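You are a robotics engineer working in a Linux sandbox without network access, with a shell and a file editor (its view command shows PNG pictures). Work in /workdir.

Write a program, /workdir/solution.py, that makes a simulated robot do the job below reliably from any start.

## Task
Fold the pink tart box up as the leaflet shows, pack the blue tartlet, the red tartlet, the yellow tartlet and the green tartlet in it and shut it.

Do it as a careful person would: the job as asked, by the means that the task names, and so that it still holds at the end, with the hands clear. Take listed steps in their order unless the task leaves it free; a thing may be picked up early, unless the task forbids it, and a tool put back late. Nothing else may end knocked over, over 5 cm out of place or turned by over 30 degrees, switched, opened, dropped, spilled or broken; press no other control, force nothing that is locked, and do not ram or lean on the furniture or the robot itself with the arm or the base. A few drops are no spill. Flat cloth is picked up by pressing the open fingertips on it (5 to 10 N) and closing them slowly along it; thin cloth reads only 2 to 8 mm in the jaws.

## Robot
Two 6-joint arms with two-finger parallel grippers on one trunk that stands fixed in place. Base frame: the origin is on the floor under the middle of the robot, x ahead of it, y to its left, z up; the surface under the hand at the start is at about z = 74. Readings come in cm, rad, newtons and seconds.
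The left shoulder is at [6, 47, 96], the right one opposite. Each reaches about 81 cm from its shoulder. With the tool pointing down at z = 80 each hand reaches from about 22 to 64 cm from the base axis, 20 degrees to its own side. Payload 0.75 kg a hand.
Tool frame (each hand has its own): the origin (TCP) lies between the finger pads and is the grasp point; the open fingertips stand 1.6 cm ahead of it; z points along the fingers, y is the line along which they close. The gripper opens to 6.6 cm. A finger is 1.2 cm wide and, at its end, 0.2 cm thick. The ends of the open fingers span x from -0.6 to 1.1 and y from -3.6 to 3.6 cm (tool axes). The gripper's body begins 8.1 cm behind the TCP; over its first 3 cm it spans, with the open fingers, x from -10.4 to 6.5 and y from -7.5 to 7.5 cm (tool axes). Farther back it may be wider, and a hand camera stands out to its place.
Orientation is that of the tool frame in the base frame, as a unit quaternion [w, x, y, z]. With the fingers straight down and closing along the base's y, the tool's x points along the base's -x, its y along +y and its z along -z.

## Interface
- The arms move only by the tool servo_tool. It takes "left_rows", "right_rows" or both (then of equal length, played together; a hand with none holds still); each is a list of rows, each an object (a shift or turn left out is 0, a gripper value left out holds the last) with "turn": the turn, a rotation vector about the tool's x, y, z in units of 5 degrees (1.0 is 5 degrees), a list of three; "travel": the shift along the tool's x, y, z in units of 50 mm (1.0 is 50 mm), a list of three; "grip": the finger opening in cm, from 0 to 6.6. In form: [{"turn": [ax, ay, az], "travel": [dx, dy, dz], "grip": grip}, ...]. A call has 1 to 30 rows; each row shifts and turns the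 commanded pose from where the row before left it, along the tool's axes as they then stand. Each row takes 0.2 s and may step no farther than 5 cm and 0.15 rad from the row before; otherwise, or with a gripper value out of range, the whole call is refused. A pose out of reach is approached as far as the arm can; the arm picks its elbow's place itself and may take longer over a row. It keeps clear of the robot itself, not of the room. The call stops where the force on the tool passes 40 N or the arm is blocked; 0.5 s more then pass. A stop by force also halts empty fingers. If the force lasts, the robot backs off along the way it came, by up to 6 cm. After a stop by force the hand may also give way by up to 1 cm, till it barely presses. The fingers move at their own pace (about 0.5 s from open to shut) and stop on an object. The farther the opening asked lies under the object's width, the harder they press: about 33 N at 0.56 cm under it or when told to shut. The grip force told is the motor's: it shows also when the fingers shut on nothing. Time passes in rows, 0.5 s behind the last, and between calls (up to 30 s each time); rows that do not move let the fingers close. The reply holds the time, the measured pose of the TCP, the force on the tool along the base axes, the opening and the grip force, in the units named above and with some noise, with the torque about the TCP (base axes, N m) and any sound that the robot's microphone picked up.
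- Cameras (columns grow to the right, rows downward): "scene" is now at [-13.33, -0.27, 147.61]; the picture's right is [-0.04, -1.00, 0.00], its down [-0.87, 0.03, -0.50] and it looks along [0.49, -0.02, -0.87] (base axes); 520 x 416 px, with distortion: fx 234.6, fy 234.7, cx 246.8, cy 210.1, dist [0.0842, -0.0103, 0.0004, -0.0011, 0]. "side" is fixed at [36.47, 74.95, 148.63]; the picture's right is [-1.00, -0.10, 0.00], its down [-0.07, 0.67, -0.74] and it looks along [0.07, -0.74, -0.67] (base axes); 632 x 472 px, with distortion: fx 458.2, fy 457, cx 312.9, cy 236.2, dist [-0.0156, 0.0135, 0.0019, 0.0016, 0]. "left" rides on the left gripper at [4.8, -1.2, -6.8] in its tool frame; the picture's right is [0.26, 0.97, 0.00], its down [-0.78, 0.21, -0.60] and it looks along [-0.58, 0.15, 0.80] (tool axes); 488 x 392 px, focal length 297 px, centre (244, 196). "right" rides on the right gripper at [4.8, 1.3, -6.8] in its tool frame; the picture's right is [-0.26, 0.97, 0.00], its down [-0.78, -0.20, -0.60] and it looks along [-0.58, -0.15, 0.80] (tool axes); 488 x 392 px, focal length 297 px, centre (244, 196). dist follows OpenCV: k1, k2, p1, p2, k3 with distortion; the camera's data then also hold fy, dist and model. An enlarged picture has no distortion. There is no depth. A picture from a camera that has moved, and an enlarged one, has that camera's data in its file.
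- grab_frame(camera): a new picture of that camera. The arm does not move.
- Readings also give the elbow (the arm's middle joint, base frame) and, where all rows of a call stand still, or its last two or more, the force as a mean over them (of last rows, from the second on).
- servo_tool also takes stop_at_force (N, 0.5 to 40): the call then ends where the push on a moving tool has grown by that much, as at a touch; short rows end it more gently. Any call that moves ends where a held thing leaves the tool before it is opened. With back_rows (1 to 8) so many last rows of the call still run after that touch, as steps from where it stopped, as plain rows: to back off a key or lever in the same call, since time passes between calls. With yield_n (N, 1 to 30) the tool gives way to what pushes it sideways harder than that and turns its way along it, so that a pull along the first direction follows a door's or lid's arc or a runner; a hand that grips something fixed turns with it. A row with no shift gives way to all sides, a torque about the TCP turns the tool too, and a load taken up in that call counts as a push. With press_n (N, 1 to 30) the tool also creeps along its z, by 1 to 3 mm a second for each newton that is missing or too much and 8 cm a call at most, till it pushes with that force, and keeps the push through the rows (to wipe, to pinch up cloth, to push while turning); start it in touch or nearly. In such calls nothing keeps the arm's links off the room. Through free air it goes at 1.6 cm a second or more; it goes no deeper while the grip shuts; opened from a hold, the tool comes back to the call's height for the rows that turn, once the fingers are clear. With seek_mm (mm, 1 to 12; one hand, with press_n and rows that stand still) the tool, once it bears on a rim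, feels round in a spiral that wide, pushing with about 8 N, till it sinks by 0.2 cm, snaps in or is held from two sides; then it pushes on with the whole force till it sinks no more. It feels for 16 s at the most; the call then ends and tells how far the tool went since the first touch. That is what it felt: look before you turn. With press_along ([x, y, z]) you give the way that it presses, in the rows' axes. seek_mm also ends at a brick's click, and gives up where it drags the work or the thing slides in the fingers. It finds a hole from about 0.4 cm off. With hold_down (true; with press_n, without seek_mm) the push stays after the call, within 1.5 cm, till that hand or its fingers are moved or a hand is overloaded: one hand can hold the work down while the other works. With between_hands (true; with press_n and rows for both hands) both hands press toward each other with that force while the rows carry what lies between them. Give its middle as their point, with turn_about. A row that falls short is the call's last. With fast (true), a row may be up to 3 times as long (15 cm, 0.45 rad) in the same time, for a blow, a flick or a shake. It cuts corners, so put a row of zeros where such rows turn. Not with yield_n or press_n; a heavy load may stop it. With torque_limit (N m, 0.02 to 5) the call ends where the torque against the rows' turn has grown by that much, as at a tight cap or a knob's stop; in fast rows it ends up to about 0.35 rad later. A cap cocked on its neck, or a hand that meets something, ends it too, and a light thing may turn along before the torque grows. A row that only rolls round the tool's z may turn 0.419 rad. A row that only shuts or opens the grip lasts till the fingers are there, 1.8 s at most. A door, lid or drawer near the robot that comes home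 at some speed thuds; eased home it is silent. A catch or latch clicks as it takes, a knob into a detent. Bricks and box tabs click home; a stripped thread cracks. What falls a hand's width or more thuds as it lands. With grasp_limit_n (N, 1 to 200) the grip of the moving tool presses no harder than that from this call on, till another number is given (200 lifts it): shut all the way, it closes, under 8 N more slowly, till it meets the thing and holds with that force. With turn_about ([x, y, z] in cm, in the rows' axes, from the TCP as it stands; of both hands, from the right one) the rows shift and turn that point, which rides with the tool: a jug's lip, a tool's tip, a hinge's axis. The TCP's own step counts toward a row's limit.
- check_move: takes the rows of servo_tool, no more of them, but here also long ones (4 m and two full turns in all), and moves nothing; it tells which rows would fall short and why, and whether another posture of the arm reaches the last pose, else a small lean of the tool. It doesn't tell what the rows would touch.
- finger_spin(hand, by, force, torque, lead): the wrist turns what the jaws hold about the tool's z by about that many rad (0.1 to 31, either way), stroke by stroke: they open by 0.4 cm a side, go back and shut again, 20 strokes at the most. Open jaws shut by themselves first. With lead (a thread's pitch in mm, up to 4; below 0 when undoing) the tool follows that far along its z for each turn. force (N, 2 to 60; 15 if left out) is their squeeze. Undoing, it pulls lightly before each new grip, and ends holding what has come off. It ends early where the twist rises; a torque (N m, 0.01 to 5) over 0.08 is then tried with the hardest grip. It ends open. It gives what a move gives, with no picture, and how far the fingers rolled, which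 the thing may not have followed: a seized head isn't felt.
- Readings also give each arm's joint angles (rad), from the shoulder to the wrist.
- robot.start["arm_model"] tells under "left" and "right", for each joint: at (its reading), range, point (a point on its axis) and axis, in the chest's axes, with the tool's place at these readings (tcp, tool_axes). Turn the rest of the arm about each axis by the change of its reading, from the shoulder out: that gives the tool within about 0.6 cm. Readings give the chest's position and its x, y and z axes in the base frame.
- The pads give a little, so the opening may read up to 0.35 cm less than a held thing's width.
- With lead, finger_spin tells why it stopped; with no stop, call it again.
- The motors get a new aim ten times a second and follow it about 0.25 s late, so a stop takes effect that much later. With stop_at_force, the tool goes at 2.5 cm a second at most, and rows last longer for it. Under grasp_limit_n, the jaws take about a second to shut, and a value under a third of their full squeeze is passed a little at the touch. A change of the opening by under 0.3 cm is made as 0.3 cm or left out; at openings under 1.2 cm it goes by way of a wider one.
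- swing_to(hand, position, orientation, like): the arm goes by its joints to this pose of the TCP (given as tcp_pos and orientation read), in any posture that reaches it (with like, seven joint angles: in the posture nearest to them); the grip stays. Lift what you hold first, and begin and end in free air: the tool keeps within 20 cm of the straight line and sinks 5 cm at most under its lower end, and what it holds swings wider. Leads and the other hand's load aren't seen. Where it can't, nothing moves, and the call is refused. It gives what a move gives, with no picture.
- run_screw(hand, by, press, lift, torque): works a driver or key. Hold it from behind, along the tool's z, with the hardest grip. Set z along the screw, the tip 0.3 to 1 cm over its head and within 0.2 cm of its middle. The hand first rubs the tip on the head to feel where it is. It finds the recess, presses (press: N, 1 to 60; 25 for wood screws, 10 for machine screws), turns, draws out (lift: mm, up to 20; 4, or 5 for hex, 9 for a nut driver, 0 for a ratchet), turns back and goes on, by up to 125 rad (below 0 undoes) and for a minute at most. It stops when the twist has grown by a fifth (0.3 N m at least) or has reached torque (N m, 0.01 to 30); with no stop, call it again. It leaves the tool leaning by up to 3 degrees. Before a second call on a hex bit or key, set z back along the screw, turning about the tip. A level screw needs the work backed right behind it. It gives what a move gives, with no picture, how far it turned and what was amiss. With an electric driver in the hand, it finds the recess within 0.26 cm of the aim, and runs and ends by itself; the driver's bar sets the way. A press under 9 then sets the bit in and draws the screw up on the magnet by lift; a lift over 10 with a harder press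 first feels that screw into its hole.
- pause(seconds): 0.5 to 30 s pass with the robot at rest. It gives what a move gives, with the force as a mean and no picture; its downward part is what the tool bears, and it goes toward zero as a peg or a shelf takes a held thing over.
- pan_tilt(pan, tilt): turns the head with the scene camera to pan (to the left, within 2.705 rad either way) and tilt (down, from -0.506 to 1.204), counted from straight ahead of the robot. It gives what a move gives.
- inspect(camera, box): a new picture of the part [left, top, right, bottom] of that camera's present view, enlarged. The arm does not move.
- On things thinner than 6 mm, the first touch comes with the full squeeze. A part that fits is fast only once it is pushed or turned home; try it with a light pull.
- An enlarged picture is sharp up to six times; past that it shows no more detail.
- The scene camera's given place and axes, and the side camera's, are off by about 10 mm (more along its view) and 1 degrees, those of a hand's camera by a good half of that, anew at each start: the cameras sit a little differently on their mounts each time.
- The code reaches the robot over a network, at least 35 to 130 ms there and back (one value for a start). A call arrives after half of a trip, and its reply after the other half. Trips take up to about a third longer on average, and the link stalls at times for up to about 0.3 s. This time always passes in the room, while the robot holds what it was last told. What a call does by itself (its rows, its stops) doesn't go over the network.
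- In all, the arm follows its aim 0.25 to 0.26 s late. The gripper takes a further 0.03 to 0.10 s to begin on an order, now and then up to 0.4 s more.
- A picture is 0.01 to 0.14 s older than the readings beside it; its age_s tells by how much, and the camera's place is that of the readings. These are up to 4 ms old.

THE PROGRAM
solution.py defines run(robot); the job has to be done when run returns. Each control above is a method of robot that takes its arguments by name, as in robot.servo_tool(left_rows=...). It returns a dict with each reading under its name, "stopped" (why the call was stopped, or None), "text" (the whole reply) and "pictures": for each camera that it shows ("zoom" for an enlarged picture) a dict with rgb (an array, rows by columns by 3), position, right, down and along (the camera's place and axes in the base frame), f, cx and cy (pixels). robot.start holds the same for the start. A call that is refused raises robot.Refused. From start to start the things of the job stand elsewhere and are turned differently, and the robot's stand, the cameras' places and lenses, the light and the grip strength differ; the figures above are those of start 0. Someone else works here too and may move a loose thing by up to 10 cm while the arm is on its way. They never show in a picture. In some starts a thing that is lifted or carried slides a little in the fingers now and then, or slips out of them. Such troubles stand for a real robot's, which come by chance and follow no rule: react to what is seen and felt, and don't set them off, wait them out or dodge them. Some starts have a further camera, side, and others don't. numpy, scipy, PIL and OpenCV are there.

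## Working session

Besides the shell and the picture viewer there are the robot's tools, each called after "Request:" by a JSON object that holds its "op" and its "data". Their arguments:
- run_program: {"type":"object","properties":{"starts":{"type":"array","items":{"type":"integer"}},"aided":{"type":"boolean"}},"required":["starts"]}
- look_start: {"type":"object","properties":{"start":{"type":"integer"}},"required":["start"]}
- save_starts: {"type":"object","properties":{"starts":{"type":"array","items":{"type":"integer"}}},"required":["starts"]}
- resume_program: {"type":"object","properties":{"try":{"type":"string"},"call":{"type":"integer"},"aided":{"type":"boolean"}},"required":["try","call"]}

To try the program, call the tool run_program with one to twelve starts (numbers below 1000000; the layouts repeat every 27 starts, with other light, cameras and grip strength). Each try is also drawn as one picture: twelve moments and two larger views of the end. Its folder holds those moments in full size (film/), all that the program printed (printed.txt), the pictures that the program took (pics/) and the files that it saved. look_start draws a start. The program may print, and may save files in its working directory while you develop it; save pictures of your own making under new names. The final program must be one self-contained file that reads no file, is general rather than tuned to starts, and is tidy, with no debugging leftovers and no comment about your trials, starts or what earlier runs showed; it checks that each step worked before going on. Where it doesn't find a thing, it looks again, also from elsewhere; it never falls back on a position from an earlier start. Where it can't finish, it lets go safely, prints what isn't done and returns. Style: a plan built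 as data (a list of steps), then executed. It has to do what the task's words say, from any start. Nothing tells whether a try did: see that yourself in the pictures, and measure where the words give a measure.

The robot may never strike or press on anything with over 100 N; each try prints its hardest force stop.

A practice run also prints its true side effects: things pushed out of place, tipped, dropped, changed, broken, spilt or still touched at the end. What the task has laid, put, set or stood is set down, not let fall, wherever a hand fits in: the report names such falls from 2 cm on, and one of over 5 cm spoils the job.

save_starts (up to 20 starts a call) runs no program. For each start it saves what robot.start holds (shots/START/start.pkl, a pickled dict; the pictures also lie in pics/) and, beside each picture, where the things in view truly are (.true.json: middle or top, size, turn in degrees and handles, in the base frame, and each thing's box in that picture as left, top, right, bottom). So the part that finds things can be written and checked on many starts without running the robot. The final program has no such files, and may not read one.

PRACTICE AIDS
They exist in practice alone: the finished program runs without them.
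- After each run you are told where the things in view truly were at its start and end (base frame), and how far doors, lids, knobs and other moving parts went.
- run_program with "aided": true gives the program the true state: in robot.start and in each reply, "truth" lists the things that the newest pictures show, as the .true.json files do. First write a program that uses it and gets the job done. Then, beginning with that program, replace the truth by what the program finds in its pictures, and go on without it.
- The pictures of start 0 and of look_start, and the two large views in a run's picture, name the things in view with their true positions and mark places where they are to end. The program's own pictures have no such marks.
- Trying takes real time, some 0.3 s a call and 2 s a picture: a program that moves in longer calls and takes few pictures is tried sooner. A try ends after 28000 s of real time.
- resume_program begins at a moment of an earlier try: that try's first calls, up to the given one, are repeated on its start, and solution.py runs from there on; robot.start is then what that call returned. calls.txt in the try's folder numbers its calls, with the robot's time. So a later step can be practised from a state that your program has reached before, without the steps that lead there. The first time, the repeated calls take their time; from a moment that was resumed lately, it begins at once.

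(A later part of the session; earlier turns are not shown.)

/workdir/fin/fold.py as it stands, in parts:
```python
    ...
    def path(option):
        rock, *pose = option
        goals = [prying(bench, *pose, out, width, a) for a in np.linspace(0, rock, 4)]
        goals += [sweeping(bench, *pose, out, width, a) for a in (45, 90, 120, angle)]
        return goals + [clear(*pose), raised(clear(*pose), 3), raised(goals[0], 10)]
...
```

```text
truly, at the end (base frame, cm): pink tart box middle [39.7, -4.2, 74.1], turned -3.0 degrees; blue tartlet middle [36.4, -5.8, 75.7], turned -60.0 degrees; pink tart box inside top [39.7, -4.0, 74.3], turned -3.0 degrees; red tartlet middle [42.8, -6.3, 75.7], turned -115.0 degrees; yellow tartlet middle [43.0, -0.1, 75.7], turned -70.0 degrees; green tartlet middle [36.2, 0.6, 75.7], turned 167.0 degrees; pink tart box wall top middle [39.3, -12.0, 79.8], turned to 93.1 degrees (shut 90.0, open 0.0); pink tart box left front ear middle [34.1, -11.8, 77.0], turned to 89.6 degrees (shut 90.0, open 0.0); pink tart box front wall middle [39.3, -12.4, 77.0], turned to 89.5 degrees (shut 90.0, open 0.0); pink tart box inner wall middle [39.3, -11.6, 77.0], turned to 86.2 degrees (shut 90.0, open 0.0); pink tart box lid flap middle [39.4, -11.2, 76.8], turned to 85.3 degrees (shut 90.0, open 0.0); pink tart box right front ear middle [44.5, -12.2, 77.0], turned to 89.6 degrees (shut 90.0, open 0.0); pink tart box lid middle [39.7, -3.5, 79.5], turned to 94.5 degrees (shut 90.0, open 0.0); pink tart box left back ear middle [34.8, 3.9, 77.0], turned to 89.9 degrees (shut 90.0, open 0.0); pink tart box left side middle [31.5, -3.8, 77.0], turned to 89.8 degrees (shut 90.0, open 0.0); pink tart box left lid wing middle [32.1, -3.4, 77.3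], turned to 90.9 degrees (shut 90.0, open 0.0)
truly, parts that move: pink tart box right front ear turns from 90 (shut) to 0 (open) degrees: -0 at the start, -70.5 to 155.1 on the way, 89.6 at the end; pink tart box wall top turns from 90 (shut) to 0 (open) degrees: -0 at the start, -2.6 to 94.5 on the way, 93.1 at the end; pink tart box inner wall turns from 90 (shut) to 0 (open) degrees: -0 at the start, -0 to 135.6 on the way, 86.2 at the end; pink tart box front wall turns from 90 (shut) to 0 (open) degrees: -0 at the start, -0.2 to 90.6 on the way, 89.5 at the end; pink tart box right side turns from 90 (shut) to 0 (open) degrees: -0 at the start, -0 to 158.6 on the way, 90 at the end; pink tart box left back ear turns from 90 (shut) to 0 (open) degrees: 0 at the start, -53.4 to 156.8 on the way, 89.9 at the end; pink tart box left side turns from 90 (shut) to 0 (open) degrees: -0 at the start, -0 to 153.3 on the way, 89.8 at the end; pink tart box left front ear turns from 90 (shut) to 0 (open) degrees: -0 at the start, -53.4 to 154.7 on the way, 89.6 at the end
The box is folded, packed and shut.

start 1016: the program ran to its end; ended at 1173 s after 580 calls; force stops 0; side effects: none; picture: runs/067_start1016/film.png
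truly, at the start (base frame, cm): pink tart box middle [45.2, -18.6, 74.1], turned 12.0 degrees; blue tartlet middle [37.2, 25.2, 75.4], turned 74.0 degrees; pink tart box inside top [45.2, -18.4, 74.3], turned 12.0 degrees; red tartlet middle [52.8, 34.1, 75.4], turned 140.0 degrees; yellow tartlet middle [34.5, -39.9, 75.4], turned -109.0 degrees; green tartlet middle [56.3, -48.9, 75.4], turned 8.0 degrees; pink tart box left lid wing middle [30.8, 0.6, 74.1], turned to 0.0 degrees (shut 90.0, open 0.0); pink tart box lid middle [40.6, 2.4, 74.1], turned to 0.0 degrees (shut 90.0, open 0.0); pink tart box lid flap middle [38.4, 12.2, 74.1], turned to 0.0 degrees (shut 90.0, open 0.0); pink tart box back wall middle [42.9, -7.8, 74.1], turned to -0.0 degrees (shut 90.0, open 0.0); pink tart box left back ear middle [32.2, -10.5, 74.1], turned to 0.0 degrees (shut 90.0, open 0.0); pink tart box right lid wing middle [50.2, 4.9, 74.1], turned to 0.0 degrees (shut 90.0, open 0.0); pink tart box right back ear middle [53.7, -5.7, 74.1], turned to 0.0 degrees (shut 90.0, open 0.0); pink tart box left front ear middle [36.8, -31.5, 74.1], turned to -0.0 degrees (shut 90.0, open 0.0); pink tart box left side middle [34.5, -21.0, 74.1], turned to -0.0 degrees (shut 90.0, open 0.0); pink tart box front wall middle [47.6, -29.4, 74.1], turned to -0.0 degrees (shut 90.0, open 0.0)
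truly, at the end (base frame, cm): pink tart box middle [39.8, -3.5, 74.1], turned 0.0 degrees; blue tartlet middle [43.0, -5.3, 75.7], turned 1.0 degrees; red tartlet middle [36.1, -5.3, 75.7], turned 134.0 degrees; yellow tartlet middle [36.6, 0.7, 75.7], turned -44.0 degrees; green tartlet middle [43.0, 1.0, 75.7], turned 63.0 degrees; pink tart box wall top middle [39.8, -11.4, 79.9], turned to 90.0 degrees (shut 90.0, open 0.0); pink tart box left front ear middle [34.6, -11.4, 77.0], turned to 89.6 degrees (shut 90.0, open 0.0); pink tart box front wall middle [39.8, -11.7, 77.0], turned to 89.5 degrees (shut 90.0, open 0.0); pink tart box inner wall middle [39.8, -11.0, 77.0], turned to 89.3 degrees (shut 90.0, open 0.0); pink tart box lid flap middle [39.8, -10.6, 76.9], turned to 85.6 degrees (shut 90.0, open 0.0); pink tart box right front ear middle [45.0, -11.4, 77.0], turned to 89.6 degrees (shut 90.0, open 0.0); pink tart box left back ear middle [34.6, 4.3, 77.0], turned to 89.8 degrees (shut 90.0, open 0.0); pink tart box back wall middle [39.8, 4.7, 77.0], turned to 88.0 degrees (shut 90.0, open 0.0); pink tart box left side middle [31.6, -3.5, 77.0], turned to 89.7 degrees (shut 90.0, open 0.0); pink tart box left lid wing middle [32.1, -3.1, 77.3], turned to 90.3 degrees (shut 90.0, open 0.0); pink tart box lid middle [39.8, -2.8, 79.5], turned to 94.2 degrees (shut 90.0, open 0.0)
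truly, parts that move: pink tart box left lid wing turns from 90 (shut) to 0 (open) degrees: 0 at the start, 0 to 159.8 on the way, 90.3 at the end; pink tart box lid turns from 90 (shut) to 0 (open) degrees: 0 at the start, -0.4 to 94.2 on the way, 94.2 at the end; pink tart box lid flap turns from 90 (shut) to 0 (open) degrees: 0 at the start, 0 to 130 on the way, 85.6 at the end; pink tart box back wall turns from 90 (shut) to 0 (open) degrees: -0 at the start, -0.2 to 90.4 on the way, 88 at the end; pink tart box left back ear turns from 90 (shut) to 0 (open) degrees: 0 at the start, -48.1 to 156.8 on the way, 89.8 at the end; pink tart box right lid wing turns from 90 (shut) to 0 (open) degrees: 0 at the start, 0 to 165 on the way, 96.9 at the end; pink tart box right back ear turns from 90 (shut) to 0 (open) degrees: 0 at the start, -67.4 to 156.4 on the way, 90 at the end; pink tart box left front ear turns from 90 (shut) to 0 (open) degrees: -0 at the start, -48.2 to 156.8 on the way, 89.6 at the end
The box is folded, packed and shut.

start 1017: the program ran to its end; ended at 1118 s after 555 calls; force stops 0; side effects: none; picture: runs/067_start1017/film.png
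truly, at the start (base frame, cm): pink tart box middle [41.6, 5.7, 74.1], turned 14.0 degrees; blue tartlet middle [33.0, 49.4, 75.4], turned -121.0 degrees; pink tart box inside top [41.6, 5.8, 74.3], turned 14.0 degrees; red tartlet middle [51.2, 47.7, 75.4], turned 102.0 degrees; yellow tartlet middle [32.1, -23.6, 75.4], turned -159.0 degrees; green tartlet middle [42.3, -30.5, 75.4], turned -7.0 degrees; pink tart box left front ear middle [33.6, -7.5, 74.1], turned to -0.0 degrees (shut 90.0, open 0.0); pink tart box front wall middle [44.3, -5.0, 74.1], turned to -0.0 degrees (shut 90.0, open 0.0); pink tart box wall top middle [45.1, -8.1, 74.1], turned to -0.0 degrees (shut 90.0, open 0.0); pink tart box left side middle [30.9, 3.0, 74.1], turned to -0.0 degrees (shut 90.0, open 0.0); pink tart box inner wall middle [45.9, -11.2, 74.1], turned to -0.0 degrees (shut 90.0, open 0.0); pink tart box right front ear middle [54.9, -2.1, 74.1], turned to -0.0 degrees (shut 90.0, open 0.0); pink tart box left back ear middle [28.3, 13.4, 74.1], turned to 0.0 degrees (shut 90.0, open 0.0); pink tart box right lid wing middle [45.8, 29.3, 74.1], turned to 0.0 degrees (shut 90.0, open 0.0); pink tart box lid flap middle [33.8, 36.2, 74.1], turned to 0.0 degrees (shut 90.0, open 0.0); pink tart box lid middle [36.3, 26.5, 74.1], turned to 0.0 degrees (shut 90.0, open 0.0)
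truly, at the end (base frame, cm): pink tart box middle [40.0, -4.0, 74.1], turned -1.0 degrees; blue tartlet middle [43.0, -5.6, 75.7], turned 117.0 degrees; pink tart box inside top [40.0, -3.8, 74.3], turned -1.0 degrees; red tartlet middle [36.7, -5.8, 75.7], turned 80.0 degrees; yellow tartlet middle [43.0, 0.7, 75.7], turned 161.0 degrees; green tartlet middle [36.5, 0.2, 75.7], turned 66.0 degrees; pink tart box wall top middle [39.9, -11.8, 79.8], turned to 92.7 degrees (shut 90.0, open 0.0); pink tart box left front ear middle [34.7, -11.8, 77.0], turned to 89.6 degrees (shut 90.0, open 0.0); pink tart box front wall middle [39.9, -12.1, 77.0], turned to 89.5 degrees (shut 90.0, open 0.0); pink tart box inner wall middle [39.9, -11.4, 77.0], turned to 86.6 degrees (shut 90.0, open 0.0); pink tart box lid flap middle [39.9, -11.0, 76.8], turned to 85.3 degrees (shut 90.0, open 0.0); pink tart box right front ear middle [45.1, -11.9, 77.0], turned to 89.6 degrees (shut 90.0, open 0.0); pink tart box left back ear middle [34.9, 3.9, 77.0], turned to 90.1 degrees (shut 90.0, open 0.0); pink tart box back wall middle [40.1, 4.3, 77.0], turned to 88.0 degrees (shut 90.0, open 0.0); pink tart box left side middle [31.8, -3.9, 77.0], turned to 90.0 degrees (shut 90.0, open 0.0); pink tart box lid middle [40.0, -3.3, 79.5], turned to 94.5 degrees (shut 90.0, open 0.0)
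truly, parts that move: pink tart box left front ear turns from 90 (shut) to 0 (open) degrees: -0 at the start, -58.2 to 157.1 on the way, 89.6 at the end; pink tart box front wall turns from 90 (shut) to 0 (open) degrees: -0 at the start, -0.2 to 90.5 on the way, 89.5 at the end; pink tart box wall top turns from 90 (shut) to 0 (open) degrees: -0 at the start, -0 to 94.1 on the way, 92.7 at the end; pink tart box left side turns from 90 (shut) to 0 (open) degrees: -0 at the start, -0 to 154.6 on the way, 90 at the end; pink tart box inner wall turns from 90 (shut) to 0 (open) degrees: -0 at the start, -0.1 to 136.3 on the way, 86.6 at the end; pink tart box right front ear turns from 90 (shut) to 0 (open) degrees: -0 at the start, -65.3 to 156.5 on the way, 89.6 at the end; pink tart box left back ear turns from 90 (shut) to 0 (open) degrees: 0 at the start, -58.2 to 155.6 on the way, 90.1 at the end; pink tart box right lid wing turns from 90 (shut) to 0 (open) degrees: 0 at the start, 0 to 168.8 on the way, 99.3 at the end
The box is folded, packed and shut.

start 1018: the program ran to its end; ended at 1061 s after 540 calls; force stops 0; side effects: none; picture: runs/067_start1018/film.png
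truly, at the start (base frame, cm): pink tart box middle [45.3, -9.1, 74.1], turned 11.0 degrees; blue tartlet middle [49.0, 30.1, 75.4], turned 92.0 degrees; pink tart box inside top [45.3, -9.0, 74.3], turned 11.0 degrees; red tartlet middle [47.8, 38.5, 75.4], turned -136.0 degrees; yellow tartlet middle [56.1, -43.4, 75.4], turned 68.0 degrees; green tartlet middle [39.5, -42.1, 75.4], turned 64.0 degrees; pink tart box left front ear middle [36.6, -21.8, 74.1], turned to -0.0 degrees (shut 90.0, open 0.0); pink tart box left side middle [34.5, -11.3, 74.1], turned to -0.0 degrees (shut 90.0, open 0.0); pink tart box left lid wing middle [31.3, 10.4, 74.1], turned to 0.0 degrees (shut 90.0, open 0.0); pink tart box front wall middle [47.5, -19.9, 74.1], turned to -0.0 degrees (shut 90.0, open 0.0); pink tart box wall top middle [48.1, -23.1, 74.1], turned to -0.0 degrees (shut 90.0, open 0.0); pink tart box lid middle [41.1, 12.0, 74.1], turned to 0.0 degrees (shut 90.0, open 0.0); pink tart box inner wall middle [48.7, -26.2, 74.1], turned to -0.0 degrees (shut 90.0, open 0.0); pink tart box lid flap middle [39.1, 21.8, 74.1], turned to 0.0 degrees (shut 90.0, open 0.0); pink tart box left back ear middle [32.4, -0.7, 74.1], turned to 0.0 degrees (shut 90.0, open 0.0); pink tart box back wall middle [43.1, 1.7, 74.1], turned to -0.0 degrees (shut 90.0, open 0.0)
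truly, at the end (base frame, cm): pink tart box middle [39.6, -4.5, 74.1], turned -2.0 degrees; blue tartlet middle [36.8, -6.5, 75.7], turned 34.0 degrees; pink tart box inside top [39.6, -4.4, 74.3], turned -2.0 degrees; red tartlet middle [42.4, -6.4, 75.7], turned 158.0 degrees; yellow tartlet middle [42.9, -0.2, 75.7], turned 115.0 degrees; green tartlet middle [36.3, 0.0, 75.7], turned 141.0 degrees; pink tart box wall top middle [39.3, -12.4, 79.8], turned to 92.8 degrees (shut 90.0, open 0.0); pink tart box left front ear middle [34.1, -12.2, 77.0], turned to 89.6 degrees (shut 90.0, open 0.0); pink tart box front wall middle [39.3, -12.7, 77.0], turned to 89.5 degrees (shut 90.0, open 0.0); pink tart box inner wall middle [39.3, -12.0, 77.0], turned to 86.5 degrees (shut 90.0, open 0.0); pink tart box lid flap middle [39.4, -11.5, 76.8], turned to 85.3 degrees (shut 90.0, open 0.0); pink tart box right front ear middle [44.5, -12.5, 77.0], turned to 89.6 degrees (shut 90.0, open 0.0); pink tart box left side middle [31.4, -4.3, 77.0], turned to 89.9 degrees (shut 90.0, open 0.0); pink tart box lid middle [39.6, -3.8, 79.5], turned to 94.5 degrees (shut 90.0, open 0.0); pink tart box left lid wing middle [31.9, -3.8, 77.3], turned to 89.1 degrees (shut 90.0, open 0.0); pink tart box left back ear middle [34.6, 3.5, 77.0], turned to 89.5 degrees (shut 90.0, open 0.0)
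truly, parts that move: pink tart box left front ear turns from 90 (shut) to 0 (open) degrees: -0 at the start, -54.9 to 156 on the way, 89.6 at the end; pink tart box left side turns from 90 (shut) to 0 (open) degrees: -0 at the start, -0 to 153.8 on the way, 89.9 at the end; pink tart box left lid wing turns from 90 (shut) to 0 (open) degrees: 0 at the start, 0 to 165.3 on the way, 89.1 at the end; pink tart box front wall turns from 90 (shut) to 0 (open) degrees: -0 at the start, -0.1 to 90.6 on the way, 89.5 at the end; pink tart box wall top turns from 90 (shut) to 0 (open) degrees: -0 at the start, -0 to 94.1 on the way, 92.8 at the end; pink tart box lid turns from 90 (shut) to 0 (open) degrees: 0 at the start, -0.3 to 94.5 on the way, 94.5 at the end; pink tart box inner wall turns from 90 (shut) to 0 (open) degrees: -0 at the start, -0 to 136 on the way, 86.5 at the end; pink tart box lid flap turns from 90 (shut) to 0 (open) degrees: 0 at the start, 0 to 127.8 on the way, 85.3 at the end
The box is folded, packed and shut.

start 1019: the program ran to its end; ended at 1177 s after 590 calls; force stops 0; side effects: none; picture: runs/067_start1019/film.png
truly, at the start (base frame, cm): pink tart box middle [27.7, 0.2, 74.1], turned -12.0 degrees; blue tartlet middle [43.9, 37.4, 75.4], turned -78.0 degrees; pink tart box inside top [27.7, 0.4, 74.3], turned -12.0 degrees; red tartlet middle [37.8, 45.2, 75.4], turned 79.0 degrees; yellow tartlet middle [34.5, -32.4, 75.4], turned 144.0 degrees; green tartlet middle [51.7, -22.7, 75.4], turned -15.0 degrees; pink tart box right lid wing middle [41.9, 19.6, 74.1], turned to 0.0 degrees (shut 90.0, open 0.0); pink tart box lid middle [32.1, 21.3, 74.1], turned to 0.0 degrees (shut 90.0, open 0.0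); pink tart box right front ear middle [36.3, -12.6, 74.1], turned to -0.0 degrees (shut 90.0, open 0.0); pink tart box right back ear middle [40.7, 8.5, 74.1], turned to 0.0 degrees (shut 90.0, open 0.0); pink tart box back wall middle [30.0, 11.0, 74.1], turned to -0.0 degrees (shut 90.0, open 0.0); pink tart box front wall middle [25.4, -10.6, 74.1], turned to -0.0 degrees (shut 90.0, open 0.0); pink tart box wall top middle [24.8, -13.7, 74.1], turned to -0.0 degrees (shut 90.0, open 0.0); pink tart box inner wall middle [24.1, -16.8, 74.1], turned to -0.0 degrees (shut 90.0, open 0.0); pink tart box lid flap middle [34.2, 31.1, 74.1], turned to 0.0 degrees (shut 90.0, open 0.0); pink tart box right side middle [38.5, -2.0, 74.1], turned to -0.0 degrees (shut 90.0, open 0.0)
truly, at the end (base frame, cm): pink tart box middle [37.8, -2.8, 74.1], turned 1.0 degrees; blue tartlet middle [34.4, -4.6, 75.7], turned -13.0 degrees; pink tart box inside top [37.8, -2.7, 74.3], turned 1.0 degrees; red tartlet middle [41.1, -4.8, 75.7], turned -22.0 degrees; yellow tartlet middle [40.8, 1.4, 75.7], turned 154.0 degrees; green tartlet middle [34.2, 1.6, 75.7], turned 88.0 degrees; pink tart box wall top middle [38.0, -10.7, 79.8], turned to 92.4 degrees (shut 90.0, open 0.0); pink tart box left front ear middle [32.8, -10.8, 77.0], turned to 89.6 degrees (shut 90.0, open 0.0); pink tart box front wall middle [38.0, -11.0, 77.0], turned to 89.5 degrees (shut 90.0, open 0.0); pink tart box inner wall middle [38.0, -10.3, 77.0], turned to 86.8 degrees (shut 90.0, open 0.0); pink tart box lid flap middle [38.0, -9.9, 76.8], turned to 85.3 degrees (shut 90.0, open 0.0); pink tart box right front ear middle [43.2, -10.6, 77.0], turned to 89.6 degrees (shut 90.0, open 0.0); pink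 tart box back wall middle [37.7, 5.4, 77.0], turned to 87.9 degrees (shut 90.0, open 0.0); pink tart box left back ear middle [32.5, 4.9, 77.0], turned to 89.8 degrees (shut 90.0, open 0.0); pink tart box right back ear middle [42.9, 5.1, 77.0], turned to 89.5 degrees (shut 90.0, open 0.0); box leaflet middle [63.7, 14.8, 87.3], turned -102.0 degrees
truly, parts that move: pink tart box right lid wing turns from 90 (shut) to 0 (open) degrees: 0 at the start, 0 to 163.6 on the way, 96.4 at the end; pink tart box lid turns from 90 (shut) to 0 (open) degrees: 0 at the start, -0.3 to 94.5 on the way, 94.5 at the end; pink tart box right front ear turns from 90 (shut) to 0 (open) degrees: -0 at the start, -71.8 to 157.5 on the way, 89.6 at the end; pink tart box right back ear turns from 90 (shut) to 0 (open) degrees: 0 at the start, -71.8 to 155.3 on the way, 89.5 at the end; pink tart box back wall turns from 90 (shut) to 0 (open) degrees: -0 at the start, -1.6 to 90.5 on the way, 87.9 at the end; pink tart box front wall turns from 90 (shut) to 0 (open) degrees: -0 at the start, -0.2 to 90.5 on the way, 89.5 at the end; pink tart box wall top turns from 90 (shut) to 0 (open) degrees: -0 at the start, -2.8 to 94.1 on the way, 92.4 at the end; pink tart box inner wall turns from 90 (shut) to 0 (open) degrees: -0 at the start, -0.1 to 136 on the way, 86.8 at the end
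The box is folded, packed and shut.

start 1020: the program ran to its end; ended at 1164 s after 591 calls; force stops 0; side effects: none; picture: runs/067_start1020/film.png
truly, at the start (base frame, cm): pink tart box middle [42.4, -15.1, 74.1], turned 28.0 degrees; blue tartlet middle [38.5, 25.6, 75.4], turned 41.0 degrees; pink tart box inside top [42.3, -14.9, 74.3], turned 28.0 degrees; red tartlet middle [55.3, 23.6, 75.4], turned 19.0 degrees; yellow tartlet middle [36.4, -37.8, 75.4], turned 11.0 degrees; green tartlet middle [64.9, -40.5, 75.4], turned -102.0 degrees; pink tart box inner wall middle [50.7, -30.3, 74.1], turned to -0.0 degrees (shut 90.0, open 0.0); pink tart box wall top middle [49.2, -27.6, 74.1], turned to -0.0 degrees (shut 90.0, open 0.0); pink tart box front wall middle [47.6, -24.8, 74.1], turned to -0.0 degrees (shut 90.0, open 0.0); pink tart box left front ear middle [37.8, -29.8, 74.1], turned to -0.0 degrees (shut 90.0, open 0.0); pink tart box right front ear middle [57.2, -19.3, 74.1], turned to -0.0 degrees (shut 90.0, open 0.0); pink tart box lid middle [32.1, 3.9, 74.1], turned to -0.0 degrees (shut 90.0, open 0.0); pink tart box right lid wing middle [40.7, 8.9, 74.1], turned to 0.0 degrees (shut 90.0, open 0.0); pink tart box lid flap middle [27.3, 12.7, 74.1], turned to 0.0 degrees (shut 90.0, open 0.0); pink tart box left side middle [32.7, -20.3, 74.1], turned to -0.0 degrees (shut 90.0, open 0.0); pink tart box back wall middle [37.1, -5.4, 74.1], turned to -0.0 degrees (shut 90.0, open 0.0)
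truly, at the end (base frame, cm): pink tart box middle [39.4, -3.5, 74.1], turned 0.0 degrees; pink tart box inside top [39.4, -3.4, 74.3], turned 0.0 degrees; red tartlet middle [35.6, -5.2, 75.7], turned 24.0 degrees; yellow tartlet middle [42.1, 0.3, 75.7], turned 8.0 degrees; green tartlet middle [35.2, 1.2, 75.7], turned 20.0 degrees; pink tart box wall top middle [39.5, -11.4, 79.8], turned to 93.1 degrees (shut 90.0, open 0.0); pink tart box left front ear middle [34.2, -11.4, 77.0], turned to 89.6 degrees (shut 90.0, open 0.0); pink tart box front wall middle [39.5, -11.7, 77.0], turned to 89.5 degrees (shut 90.0, open 0.0); pink tart box inner wall middle [39.5, -11.0, 77.0], turned to 86.2 degrees (shut 90.0, open 0.0); pink tart box lid flap middle [39.5, -10.6, 77.1], turned to 86.4 degrees (shut 90.0, open 0.0); pink tart box right front ear middle [44.7, -11.3, 77.0], turned to 89.6 degrees (shut 90.0, open 0.0); pink tart box left back ear middle [34.1, 4.2, 77.0], turned to 89.9 degrees (shut 90.0, open 0.0); pink tart box back wall middle [39.3, 4.7, 77.0], turned to 87.9 degrees (shut 90.0, open 0.0); pink tart box left side middle [31.2, -3.6, 77.0], turned to 89.8 degrees (shut 90.0, open 0.0); pink tart box lid middle [39.4, -2.8, 79.7], turned to 93.5 degrees (shut 90.0, open 0.0); pink tart box left lid wing middle [31.6, -3.2, 77.5], turned to 88.2 degrees (shut 90.0, open 0.0)
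truly, parts that move: pink tart box inner wall turns from 90 (shut) to 0 (open) degrees: -0 at the start, -0 to 136.1 on the way, 86.2 at the end; pink tart box wall top turns from 90 (shut) to 0 (open) degrees: -0 at the start, -0.1 to 94.8 on the way, 93.1 at the end; pink tart box front wall turns from 90 (shut) to 0 (open) degrees: -0 at the start, -0.1 to 90.6 on the way, 89.5 at the end; pink tart box left front ear turns from 90 (shut) to 0 (open) degrees: -0 at the start, -54.3 to 157.7 on the way, 89.6 at the end; pink tart box right front ear turns from 90 (shut) to 0 (open) degrees: -0 at the start, -53.5 to 154 on the way, 89.6 at the end; pink tart box lid turns from 90 (shut) to 0 (open) degrees: -0 at the start, -0.3 to 93.5 on the way, 93.5 at the end; pink tart box right lid wing turns from 90 (shut) to 0 (open) degrees: 0 at the start, 0 to 164.5 on the way, 96.7 at the end; pink tart box lid flap turns from 90 (shut) to 0 (open) degrees: 0 at the start, 0 to 118.7 on the way, 86.4 at the end
The box is folded, packed and shut.

start 1021: the program ran to its end; ended at 1365 s after 672 calls; force stops 0; side effects: none; picture: runs/067_start1021/film.png
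truly, at the start (base frame, cm): pink tart box middle [42.6, -5.4, 74.1], turned 4.0 degrees; blue tartlet middle [41.3, 34.7, 75.4], turned -26.0 degrees; pink tart box inside top [42.6, -5.3, 74.3], turned 4.0 degrees; red tartlet middle [51.4, 34.5, 75.4], turned -76.0 degrees; yellow tartlet middle [42.4, -34.0, 75.4], turned -140.0 degrees; green tartlet middle [63.2, -25.0, 75.4], turned 173.0 degrees; pink tart box lid middle [41.3, 16.1, 74.1], turned to 0.0 degrees (shut 90.0, open 0.0); pink tart box left lid wing middle [31.4, 15.8, 74.1], turned to 0.0 degrees (shut 90.0, open 0.0); pink tart box back wall middle [42.0, 5.6, 74.1], turned to -0.0 degrees (shut 90.0, open 0.0); pink tart box lid flap middle [40.7, 26.1, 74.1], turned to 0.0 degrees (shut 90.0, open 0.0); pink tart box right lid wing middle [51.2, 17.0, 74.1], turned to 0.0 degrees (shut 90.0, open 0.0); pink tart box left back ear middle [31.0, 4.6, 74.1], turned to 0.0 degrees (shut 90.0, open 0.0); pink tart box right back ear middle [52.9, 6.0, 74.1], turned to 0.0 degrees (shut 90.0, open 0.0); pink tart box left front ear middle [32.3, -16.8, 74.1], turned to -0.0 degrees (shut 90.0, open 0.0); pink tart box left side middle [31.6, -6.1, 74.1], turned to -0.0 degrees (shut 90.0, open 0.0); pink tart box front wall middle [43.3, -16.4, 74.1], turned to -0.0 degrees (shut 90.0, open 0.0)
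truly, at the end (base frame, cm): pink tart box middle [39.7, -3.7, 74.1], turned -1.0 degrees; blue tartlet middle [42.9, -5.8, 75.7], turned -101.0 degrees; pink tart box inside top [39.7, -3.5, 74.3], turned -1.0 degrees; red tartlet middle [36.3, -5.9, 75.7], turned 79.0 degrees; yellow tartlet middle [42.6, 0.4, 75.7], turned -106.0 degrees; green tartlet middle [35.9, 0.6, 75.7], turned -68.0 degrees; pink tart box wall top middle [39.6, -11.5, 79.8], turned to 93.1 degrees (shut 90.0, open 0.0); pink tart box left front ear middle [34.3, -11.5, 77.0], turned to 89.6 degrees (shut 90.0, open 0.0); pink tart box front wall middle [39.6, -11.9, 77.0], turned to 89.5 degrees (shut 90.0, open 0.0); pink tart box inner wall middle [39.6, -11.2, 77.0], turned to 86.2 degrees (shut 90.0, open 0.0); pink tart box lid flap middle [39.6, -10.7, 76.9], turned to 85.7 degrees (shut 90.0, open 0.0); pink tart box right front ear middle [44.8, -11.6, 77.0], turned to 89.6 degrees (shut 90.0, open 0.0); pink tart box left side middle [31.5, -3.6, 77.0], turned to 89.7 degrees (shut 90.0, open 0.0); pink tart box lid middle [39.7, -3.0, 79.6], turned to 94.2 degrees (shut 90.0, open 0.0); pink tart box left back ear middle [34.6, 4.2, 77.0], turned to 90.1 degrees (shut 90.0, open 0.0); pink tart box left lid wing middle [32.0, -3.1, 77.3], turned to 89.4 degrees (shut 90.0, open 0.0)
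truly, parts that move: pink tart box lid turns from 90 (shut) to 0 (open) degrees: 0 at the start, -0.4 to 94.5 on the way, 94.2 at the end; pink tart box left lid wing turns from 90 (shut) to 0 (open) degrees: 0 at the start, 0 to 158.7 on the way, 89.4 at the end; pink tart box back wall turns from 90 (shut) to 0 (open) degrees: -0 at the start, -0.7 to 90.5 on the way, 88 at the end; pink tart box lid flap turns from 90 (shut) to 0 (open) degrees: 0 at the start, 0 to 127.7 on the way, 85.7 at the end; pink tart box right lid wing turns from 90 (shut) to 0 (open) degrees: 0 at the start, 0 to 167.2 on the way, 99 at the end; pink tart box left back ear turns from 90 (shut) to 0 (open) degrees: 0 at the start, -54.6 to 155.6 on the way, 90.1 at the end; pink tart box right back ear turns from 90 (shut) to 0 (open) degrees: 0 at the start, -68.3 to 154.6 on the way, 89.7 at the end; pink tart box left front ear turns from 90 (shut) to 0 (open) degrees: -0 at the start, -54.6 to 156.8 on the way, 89.6 at the end
The box is folded, packed and shut.
```

View /workdir/runs/067_start1020/film.png

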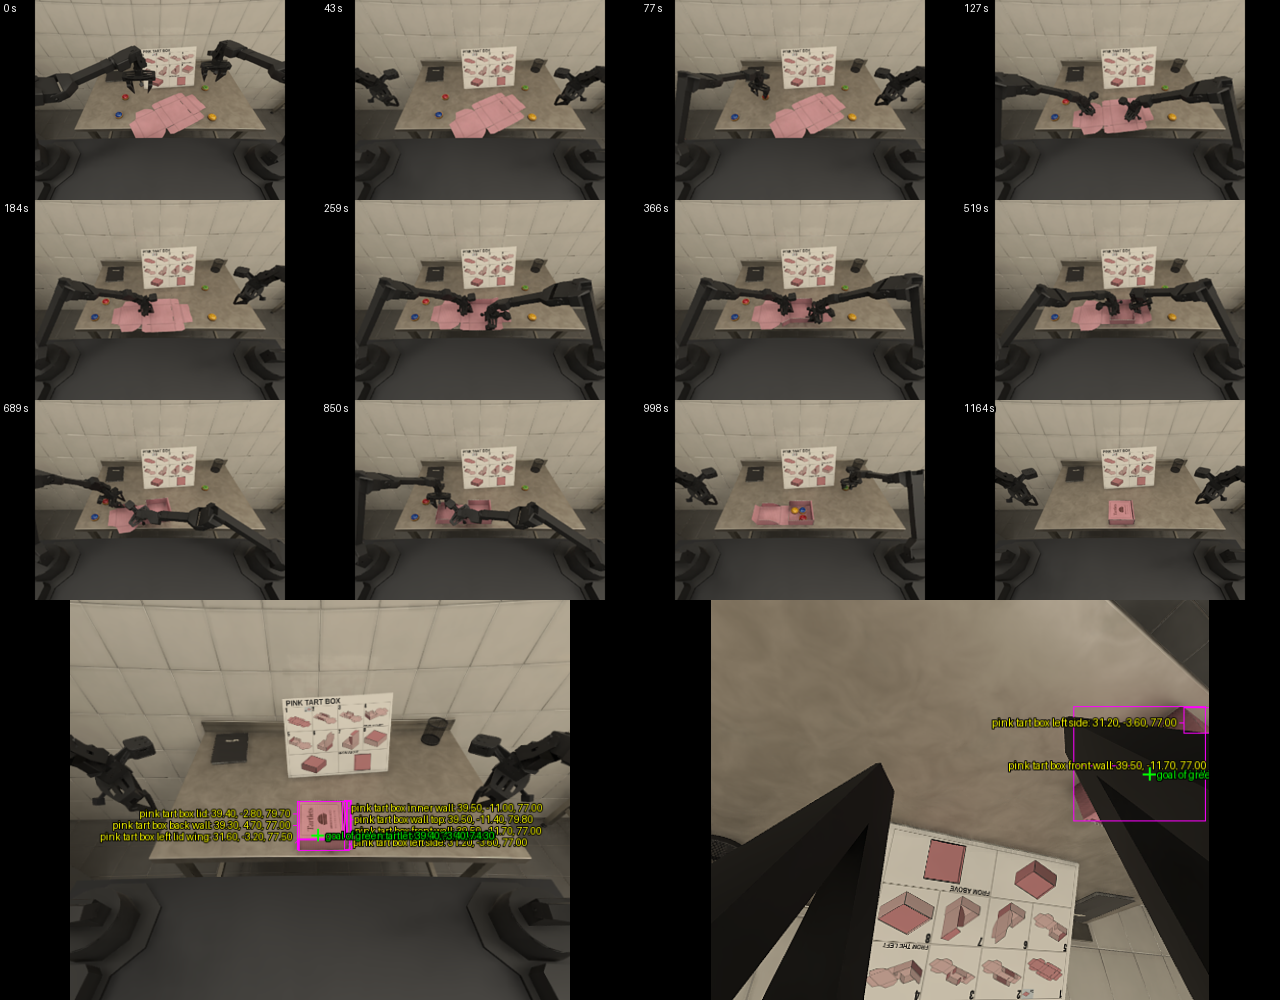

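```bash
cd /workdir; ls runs/067_start1020 runs/067_start1020/film; ls runs/067_start1020/pics | tail -30
```

```text
runs/067_start1020:
calls.txt
film
film.png
pics
printed.txt
solution.py

runs/067_start1020/film:
00_0s.png
01_43s.png
02_77s.png
03_127s.png
04_184s.png
05_259s.png
06_366s.png
07_519s.png
08_689s.png
09_850s.png
10_998s.png
11_1164s.png
573_zoom.json
573_zoom.png
574_zoom.json
574_zoom.png
577_right.json
577_right.png
582_right.json
582_right.png
591_zoom.json
591_zoom.png
602_zoom.json
602_zoom.png
603_zoom.json
603_zoom.png
604_zoom.json
604_zoom.png
607_zoom.json
607_zoom.png
610_zoom.json
610_zoom.png
621_zoom.json
621_zoom.png
622_zoom.json
622_zoom.png
635_zoom.json
635_zoom.png
648_zoom.json
648_zoom.png
649_zoom.json
649_zoom.png
```

```bash
cd /workdir && python3 - <<'EOF'
import glob, os, cv2, numpy as np
rows=[]
tiles=[]
for s in range(1010,1022):
    d=f"runs/067_start{s}/pics"
    files=sorted(glob.glob(d+"/*.png"), key=lambda f:int(os.path.basename(f).split("_")[0]))
    hand=[i for i,f in enumerate(files) if "zoom" not in f]
    after=[f for f in files[hand[-1]+1:]]
    packed=after[2]; last=after[-1]
    for f in (packed,last):
        im=cv2.imread(f); im=cv2.resize(im,(330,264),interpolation=cv2.INTER_AREA)
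        cv2.putText(im,str(s),(4,16),0,0.55,(0,255,255),1)
        tiles.append(im)
sheet=np.vstack([np.hstack(tiles[i:i+6]) for i in range(0,24,6)])
cv2.imwrite("pics/check067.png",sheet)
EOF
```

```text
(no output)
```

View /workdir/pics/check067.png

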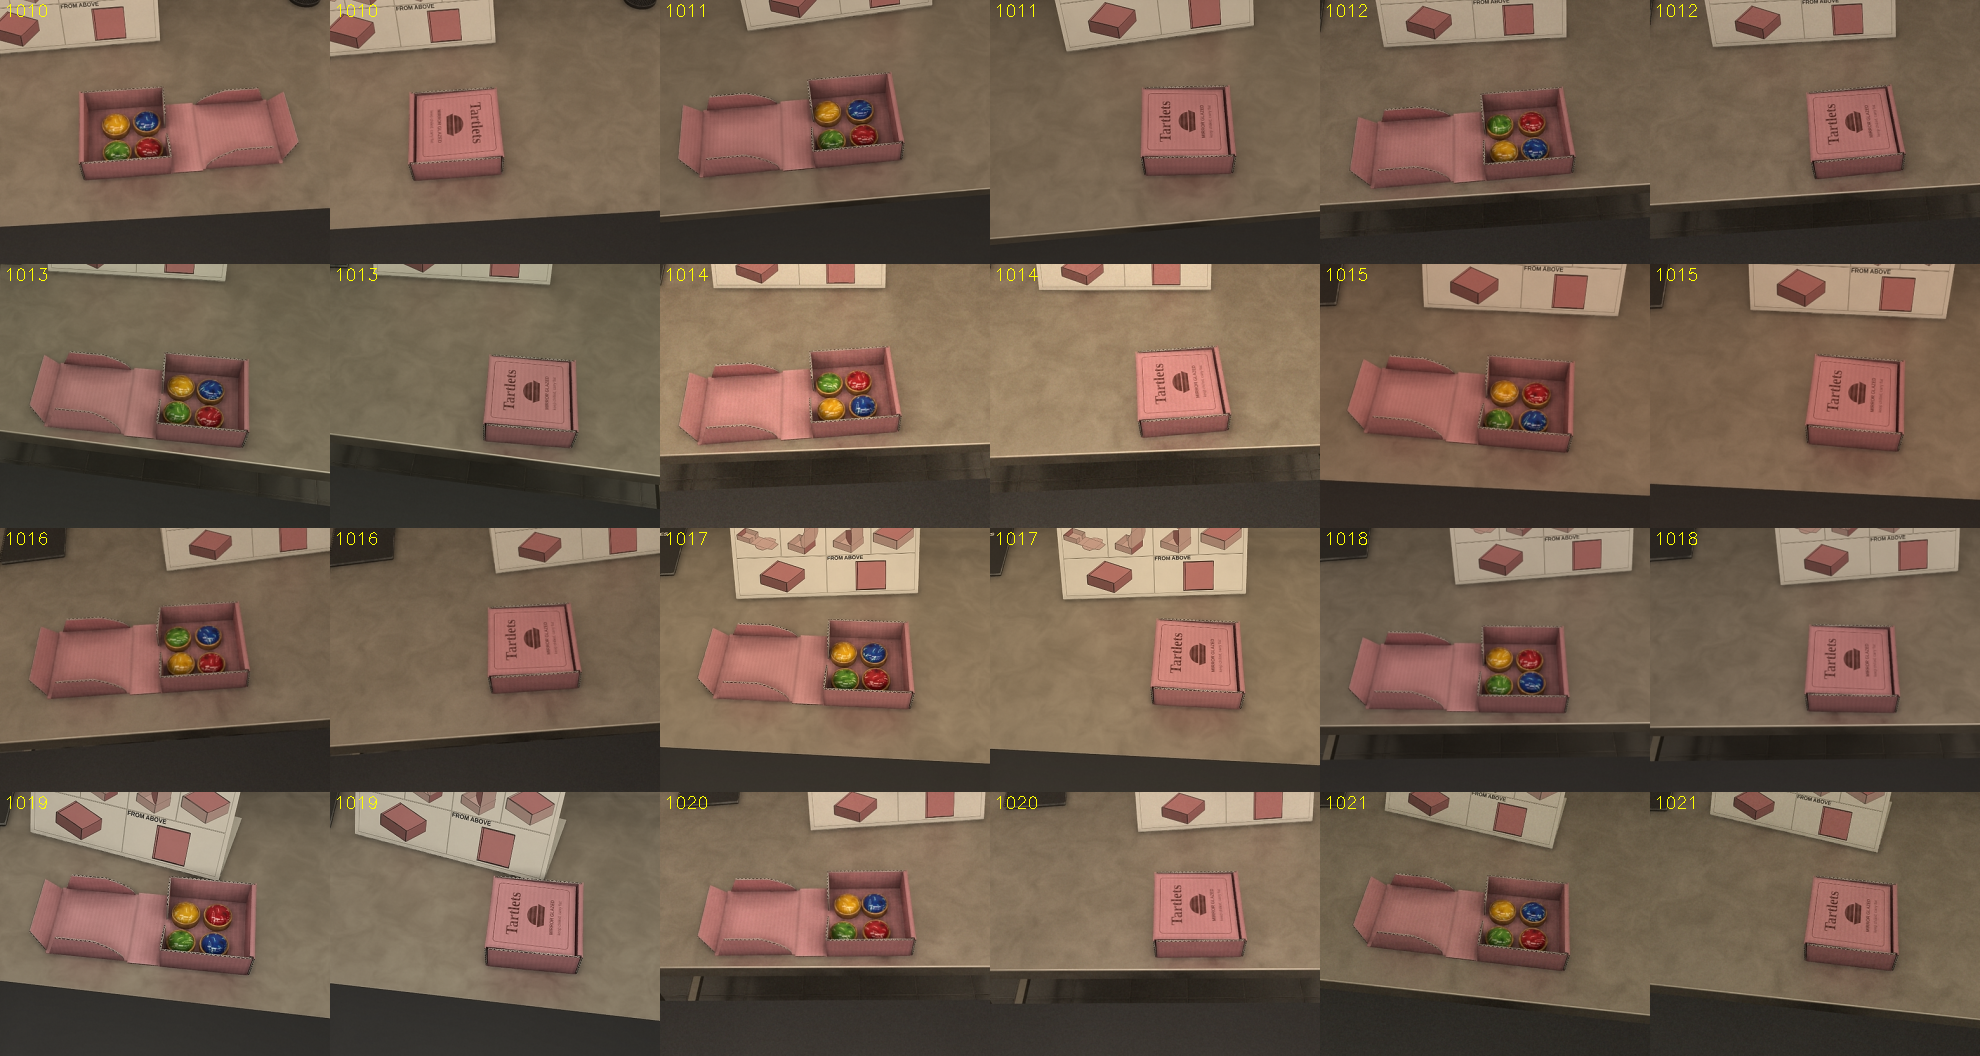

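```bash
cd /workdir; cat dev/trace.py; cat dev/t.sh; for s in 351 356 363 353; do echo == $s; grep -n -E "STEP|FAILED|step" runs/066_start$s/log.txt | tail -8; done
```

```text
import pickle,os,sys,glob,time,traceback
np.set_printoptions(precision=2,suppress=True,linewidth=250)
LOCAL='LOCAL' in os.environ
def log(*a):
    for n in('log.txt','trace.txt'):
        with open(n,'a') as f: print(*a,file=f)
def trace(*a):
    with open('trace.txt','a') as f: print(*a,file=f)
def short(n): return {'lid':'lid','flap':'flap','front wall':'frw'}.get(n) or ''.join(w[0] for w in n.split())
KNOWN=('stops so far','time_s','left_','right_','chest','head pan','left joints allow','right joints allow')
class Spy:
    def __init__(s,robot): s._r=robot; s.start=robot.start; s.Refused=robot.Refused; s.n=0; s.th={}; s.t=0; s.fresh={}
    def __getattr__(s,name):
        def f(**kw):
            s.n+=1
            try: r=getattr(s._r,name)(**kw)
            except s.Refused as e: log('   #%d REFUSED'%s.n,str(e)[:200]); raise
            odd=[l for l in r.get('text','').split('\n') if l and not l.startswith(KNOWN)]
            if odd and name not in('inspect','grab_frame'): log('   #%d'%s.n,name,str(odd)[:260])
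            s.fresh={t['name'].replace('pink tart box ','').replace('pink tart ',''):t for t in r.get('truth',[])}; s.th.update(s.fresh); s.t=r.get('time_s',s.t)
            return r
        return f
def true_angles(b,th):
    far,near=('right','left') if b.box is None or b.sense>0 else('left','right')
    return {k.replace(far,'far').replace(near,'near').replace('lid wing','wing').replace('lid flap','flap'):t['now'] for k,t in th.items() if 'now' in t}
def true_place(th): t=th['box']; return np.r_[t['centre'][:2],np.radians(t['yaw'])]
def changes(b):
    s=b.rig.robot; now={short(k):round(v) for k,v in true_angles(b,s.fresh).items()}; x=s.fresh.get('box')
    if x: now['box']='%.1f,%.1f,%.0f'%(*x['centre'][:2],x['yaw'])+(' t%d'%x['tilt'] if x['tilt'] else '')
    for k,t in s.fresh.items():
        if k.endswith('tartlet') and 'centre' in t: now[k[:3]]='%.1f,%.1f,%.1f'%tuple(t['centre'])+(' t%d'%t['tilt'] if t.get('tilt',0)>3 else '')
    old=s.__dict__.setdefault('old',{}); out=' '.join('%s=%s'%kv for kv in now.items() if kv[1]!=old.get(kv[0],0)); old.update(now); return out
def callers(): return '<'.join('%s:%d'%(f.name,f.lineno) for f in traceback.extract_stack()[::-1] if f.name not in('run','play','w_play','w_wait','callers','note','w_look','wait','w_init'))[:34]
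BENCH=[]
def note(hands):
    b=BENCH[0]; s=''
    for h in hands if b.box else ():
        a=b.arm[h]; I=inv(b.B); p=apply(I@a.pose(),[0,0,TIP]); e=p-apply(I@a.goal(),[0,0,TIP])
        s+=' %s %.1f,%.1f,%.1f e%.1f,%.1f,%.1f g%.2f P%.0f F%.0f'%(h[0].upper(),*p,*e,a.width,np.linalg.norm(a.push),np.linalg.norm(a.force))
    trace('#%d'%b.rig.robot.n,callers(),s,'|',changes(b),'| '+b.rig.robot._r.contacts() if LOCAL else '')
_play,_wait,_look,_choose,_adjust,_plan,_sight,_find=Rig.play,Rig.wait,Bench.look,Bench.choose,Calibration.adjust,plan_carry,sight_tartlet,find_tartlets
def w_play(rig,paths,*a,**o):
    try: _play(rig,paths,*a,**o)
    finally: note(paths)
def w_wait(rig,s): _wait(rig,s); note(())
def w_look(b,*unsure):
    s=b.rig.robot
    if LOCAL: s.pause(seconds=.1); b.box=Box(*true_place(s.th),{k:v*(abs(v)>2) for k,v in true_angles(b,s.th).items()}); return
    t=time.process_time(); p=_look(b,*unsure); v=fit_box(p,b.box,{},.02,(3,))[1].sum(1); tr=true_angles(b,s.fresh); d=''
    if 'box' in s.fresh: e=b.box.place-true_place(s.fresh); d='err %.2f,%.2f,%.1f'%(*e[:2],np.degrees(wrap(e[2])))
    wrong=' '.join('%s=%.0f(%.0f)'%(short(k),b.box.angle[k],a) for k,a in tr.items() if abs(a-b.box.angle[k])>4)
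    trace('#%d look %.1f,%.1f,%.1f v%d/%d %s %s %s %.1fs'%(s.n,*b.box.place[:2],np.degrees(b.box.place[2]),*v,d,' '.join('%s=%.0f'%(short(k),b.box.angle[k]) for g in unsure for k in g),wrong and 'WRONG '+wrong,time.process_time()-t))
    return p
def w_choose(b,hand,path,options,*a):
    try: how=_choose(b,hand,path,options,*a)
    except Failed: log('   no room',[b.leeway(hand,path(o)).round(1) for o in options[:3]]); raise
    l=b.leeway(hand,path(how)); (log if l.min()<.2 else trace)("   choose",how.at[:3,3] if isinstance(how,Goal) else how,l.round(1)); return how
def w_adjust(c):
    box=_adjust(c); e=c.errors(c.x)[:-len(c.x)]*2; trace('   adjust',len(c.views),'rms %.2f'%np.sqrt((e**2).mean()),np.degrees(c.rig.arm['left'].offset),np.degrees(c.rig.arm['right'].offset),c.x[24:30]); return box
def w_plan(b,colour,targets):
    t=time.process_time(); p=_plan(b,colour,targets); log('   plan',colour,b.tartlets[colour][:2],p and '%.2f %s %d %d %d %s'%(*p[:5],p.target[:2]),'%.0fs'%(time.process_time()-t)); return p
def true_tartlet(b,c): return np.r_[b.rig.robot.th[c+' tartlet']['centre'][:2],TABLE]
def w_sight(b,hand,colour,near,within):
    if LOCAL: return np.r_[true_tartlet(b,colour)[:2],near[2]]
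    f=_sight(b,hand,colour,near,within); trace('   sight',f,'moved',(f-near)[:2]); return f
def w_find(b):
    if LOCAL: b.park(*SIDE); b.look(); b.tartlets={c:true_tartlet(b,c) for c in GLAZE}; return
    p=_find(b); trace('   tartlets',{c[0]:(v[:2]-(true_tartlet(b,c)[:2] if c+' tartlet' in b.rig.robot.th else 0)) for c,v in b.tartlets.items()}); return p
Rig.play,Rig.wait,Bench.look,Bench.choose,Calibration.adjust,plan_carry,sight_tartlet,find_tartlets=w_play,w_wait,w_look,w_choose,w_adjust,w_plan,w_sight,w_find
_post,_turn=fit_posture,turning
def w_post(p,c,foot):
    t=time.process_time(); f=_post(p,c,foot); log('   posture',c,'%.2f'%f[0],*f[1:],'%.0fs'%(time.process_time()-t),str(BENCH[0].rig.robot.th.get(c+' tartlet'))[:200]); return f
fit_posture=w_post
_init=Failed.__init__
def w_init(e,*a): _init(e,*a); log('   FAILED',*a,'@',callers())
Failed.__init__=w_init
if LOCAL:
    def bare_spots(p): return [np.array([x,y,TABLE]) for x in range(35,60,2) for y in range(-47,48,2)]
    def local_start(b):
        p=dict(b.rig.scene); p['frame']=camera_frame(p); tints(p); b.leaflet=find_leaflet(p); b.park(*SIDE); b.look()
    PLAN[0]=Step('start',local_start); PLAN[1]=PLAN[4]=Step('skip',lambda b:None)
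def inject(name):
    f=globals()[name]
    def once(*a,**k): globals()[name]=f; raise Failed('injected')
    globals()[name]=once
if 'INJECT' in os.environ: inject(os.environ['INJECT'])
class Pk(pickle.Pickler):
    def persistent_id(s,o):
        if isinstance(o,Spy): return 'robot'
        if isinstance(o,type) and o.__name__ in globals() and globals()[o.__name__] is o and o.__module__ not in('builtins','functools','itertools') and not o.__module__.startswith(('numpy','scipy')): return o.__name__
def unpickle(spy,path): return type('U',(pickle.Unpickler,),dict(persistent_load=lambda s,i:spy if i=='robot' else globals()[i]))(open(path,'rb')).load()
def key(r): return np.r_[r['time_s']/100,r['left_joint angles'],r['right_joint angles'],r['left_wrist_force'],r['right_wrist_force']]
FIRST,LAST=int(os.environ.get('FROM',0)),int(os.environ.get('TO',STOP))
def run(robot):
    spy=Spy(robot); first=0
    if LOCAL and FIRST: first,spy.n,spy.start,b,x=unpickle(spy,'s%02d.pkl'%FIRST); robot.load(x)
    elif robot.start['time_s']>.5:
        k=key(robot.start); d,path=min((np.abs(np.load(p)-k)[:15].max(),p) for p in glob.glob(open('/workdir/dev/resume').read().strip() or '/workdir/runs/*/s[0-9]*.npy'))
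        first,spy.n,spy.start,b,_=unpickle(spy,path.replace('.npy','.pkl')); log('resumed',path,d)
        if d>.01:
            BENCH[:]=[b]; b.holding=None; exec(open('/workdir/dev/hook').read(),globals(),dict(b=b))
            for h,a in b.arm.items(): b.rig.regain(h); a.restart(); a.grip=a.width
            b.park(*SIDE); PLAN[first].check(b)
    else: b=Bench(spy)
    b.__dict__.update({k:v for k,v in Bench(spy).__dict__.items() if k not in b.__dict__}); BENCH[:]=[b]
    for i,step in list(enumerate(PLAN))[first:LAST+1]:
        r=spy.pause(seconds=.5); np.save('s%02d.npy'%i,key(r)); Pk(open('s%02d.pkl'%i,'wb')).dump((i,spy.n,spy.start,b,robot.dump() if LOCAL else None)); n=spy.n; tries=[]
        def action(b,step=step):
            if tries: log('   again',' '.join('%s=%.0f'%(short(k),v) for k,v in b.box.angle.items() if v) if b.box else '')
            tries.append(1); step.action(b)
        try: trouble=carry_out(b,step._replace(action=action))
        except Exception: log(traceback.format_exc()[-700:]); return
        names=[k for k in HINGES if k in step.name or 'lock' in step.name and 'wall' in k or 'shut' in step.name and k in('lid','flap','far wing','near wing')]; tr=true_angles(b,spy.th)
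        log('%d #%d t%.0f %s'%(i,n,spy.t,step.name[-18:]),'x%d'%len(tries) if len(tries)>1 else '',*['%s=%.0f(%.0f)'%(short(k),b.box.angle[k],tr.get(k,-99)) for k in names],'%.1f,%.1f,%.0f'%(*b.box.place[:2],np.degrees(b.box.place[2])) if b.box else '',trouble or '')
        if LOCAL: robot.shot(step.name,half=30,at=(0,5,3))
        if trouble: b.let_go(); return
t () 
{ 
    awk -v a=$2 -v b=$3 '{if(match($0,/^ *#[0-9]+/)){n=substr($1,2)+0} if(n>=a&&n<=b)print}' runs/$1/trace.txt | sed -E 's/<[a-z_<>:0-9]* +/ /' | cut -c1-${4:-170}
}
== 351
4:   FAILED the blue tartlet is no longer where it was @ sight_tartlet:1677<w_sight:2046<ta
22:   FAILED a move was cut short: stopped in row 1 (left hand): the arm was blocked (arm near the other arm); the commanded pose is now the measured one @ settle:736<press_top:1320<lock_fro
38:   FAILED the lid slipped from the fingers @ shut_lid:1513<action:2091<carry_ou
== 356
28:   FAILED the green tartlet is no longer where it was @ sight_tartlet:1677<w_sight:2046<ta
32:   FAILED the lid slipped from the fingers @ shut_lid:1513<action:2091<carry_ou
== 363
26:   FAILED the green tartlet is no longer where it was @ sight_tartlet:1677<w_sight:2046<ta
30:   FAILED the lid slipped from the fingers @ shut_lid:1513<action:2091<carry_ou
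== 353
19:   FAILED the left hand has no room @ choose:936<w_choose:2036<crease:11
```

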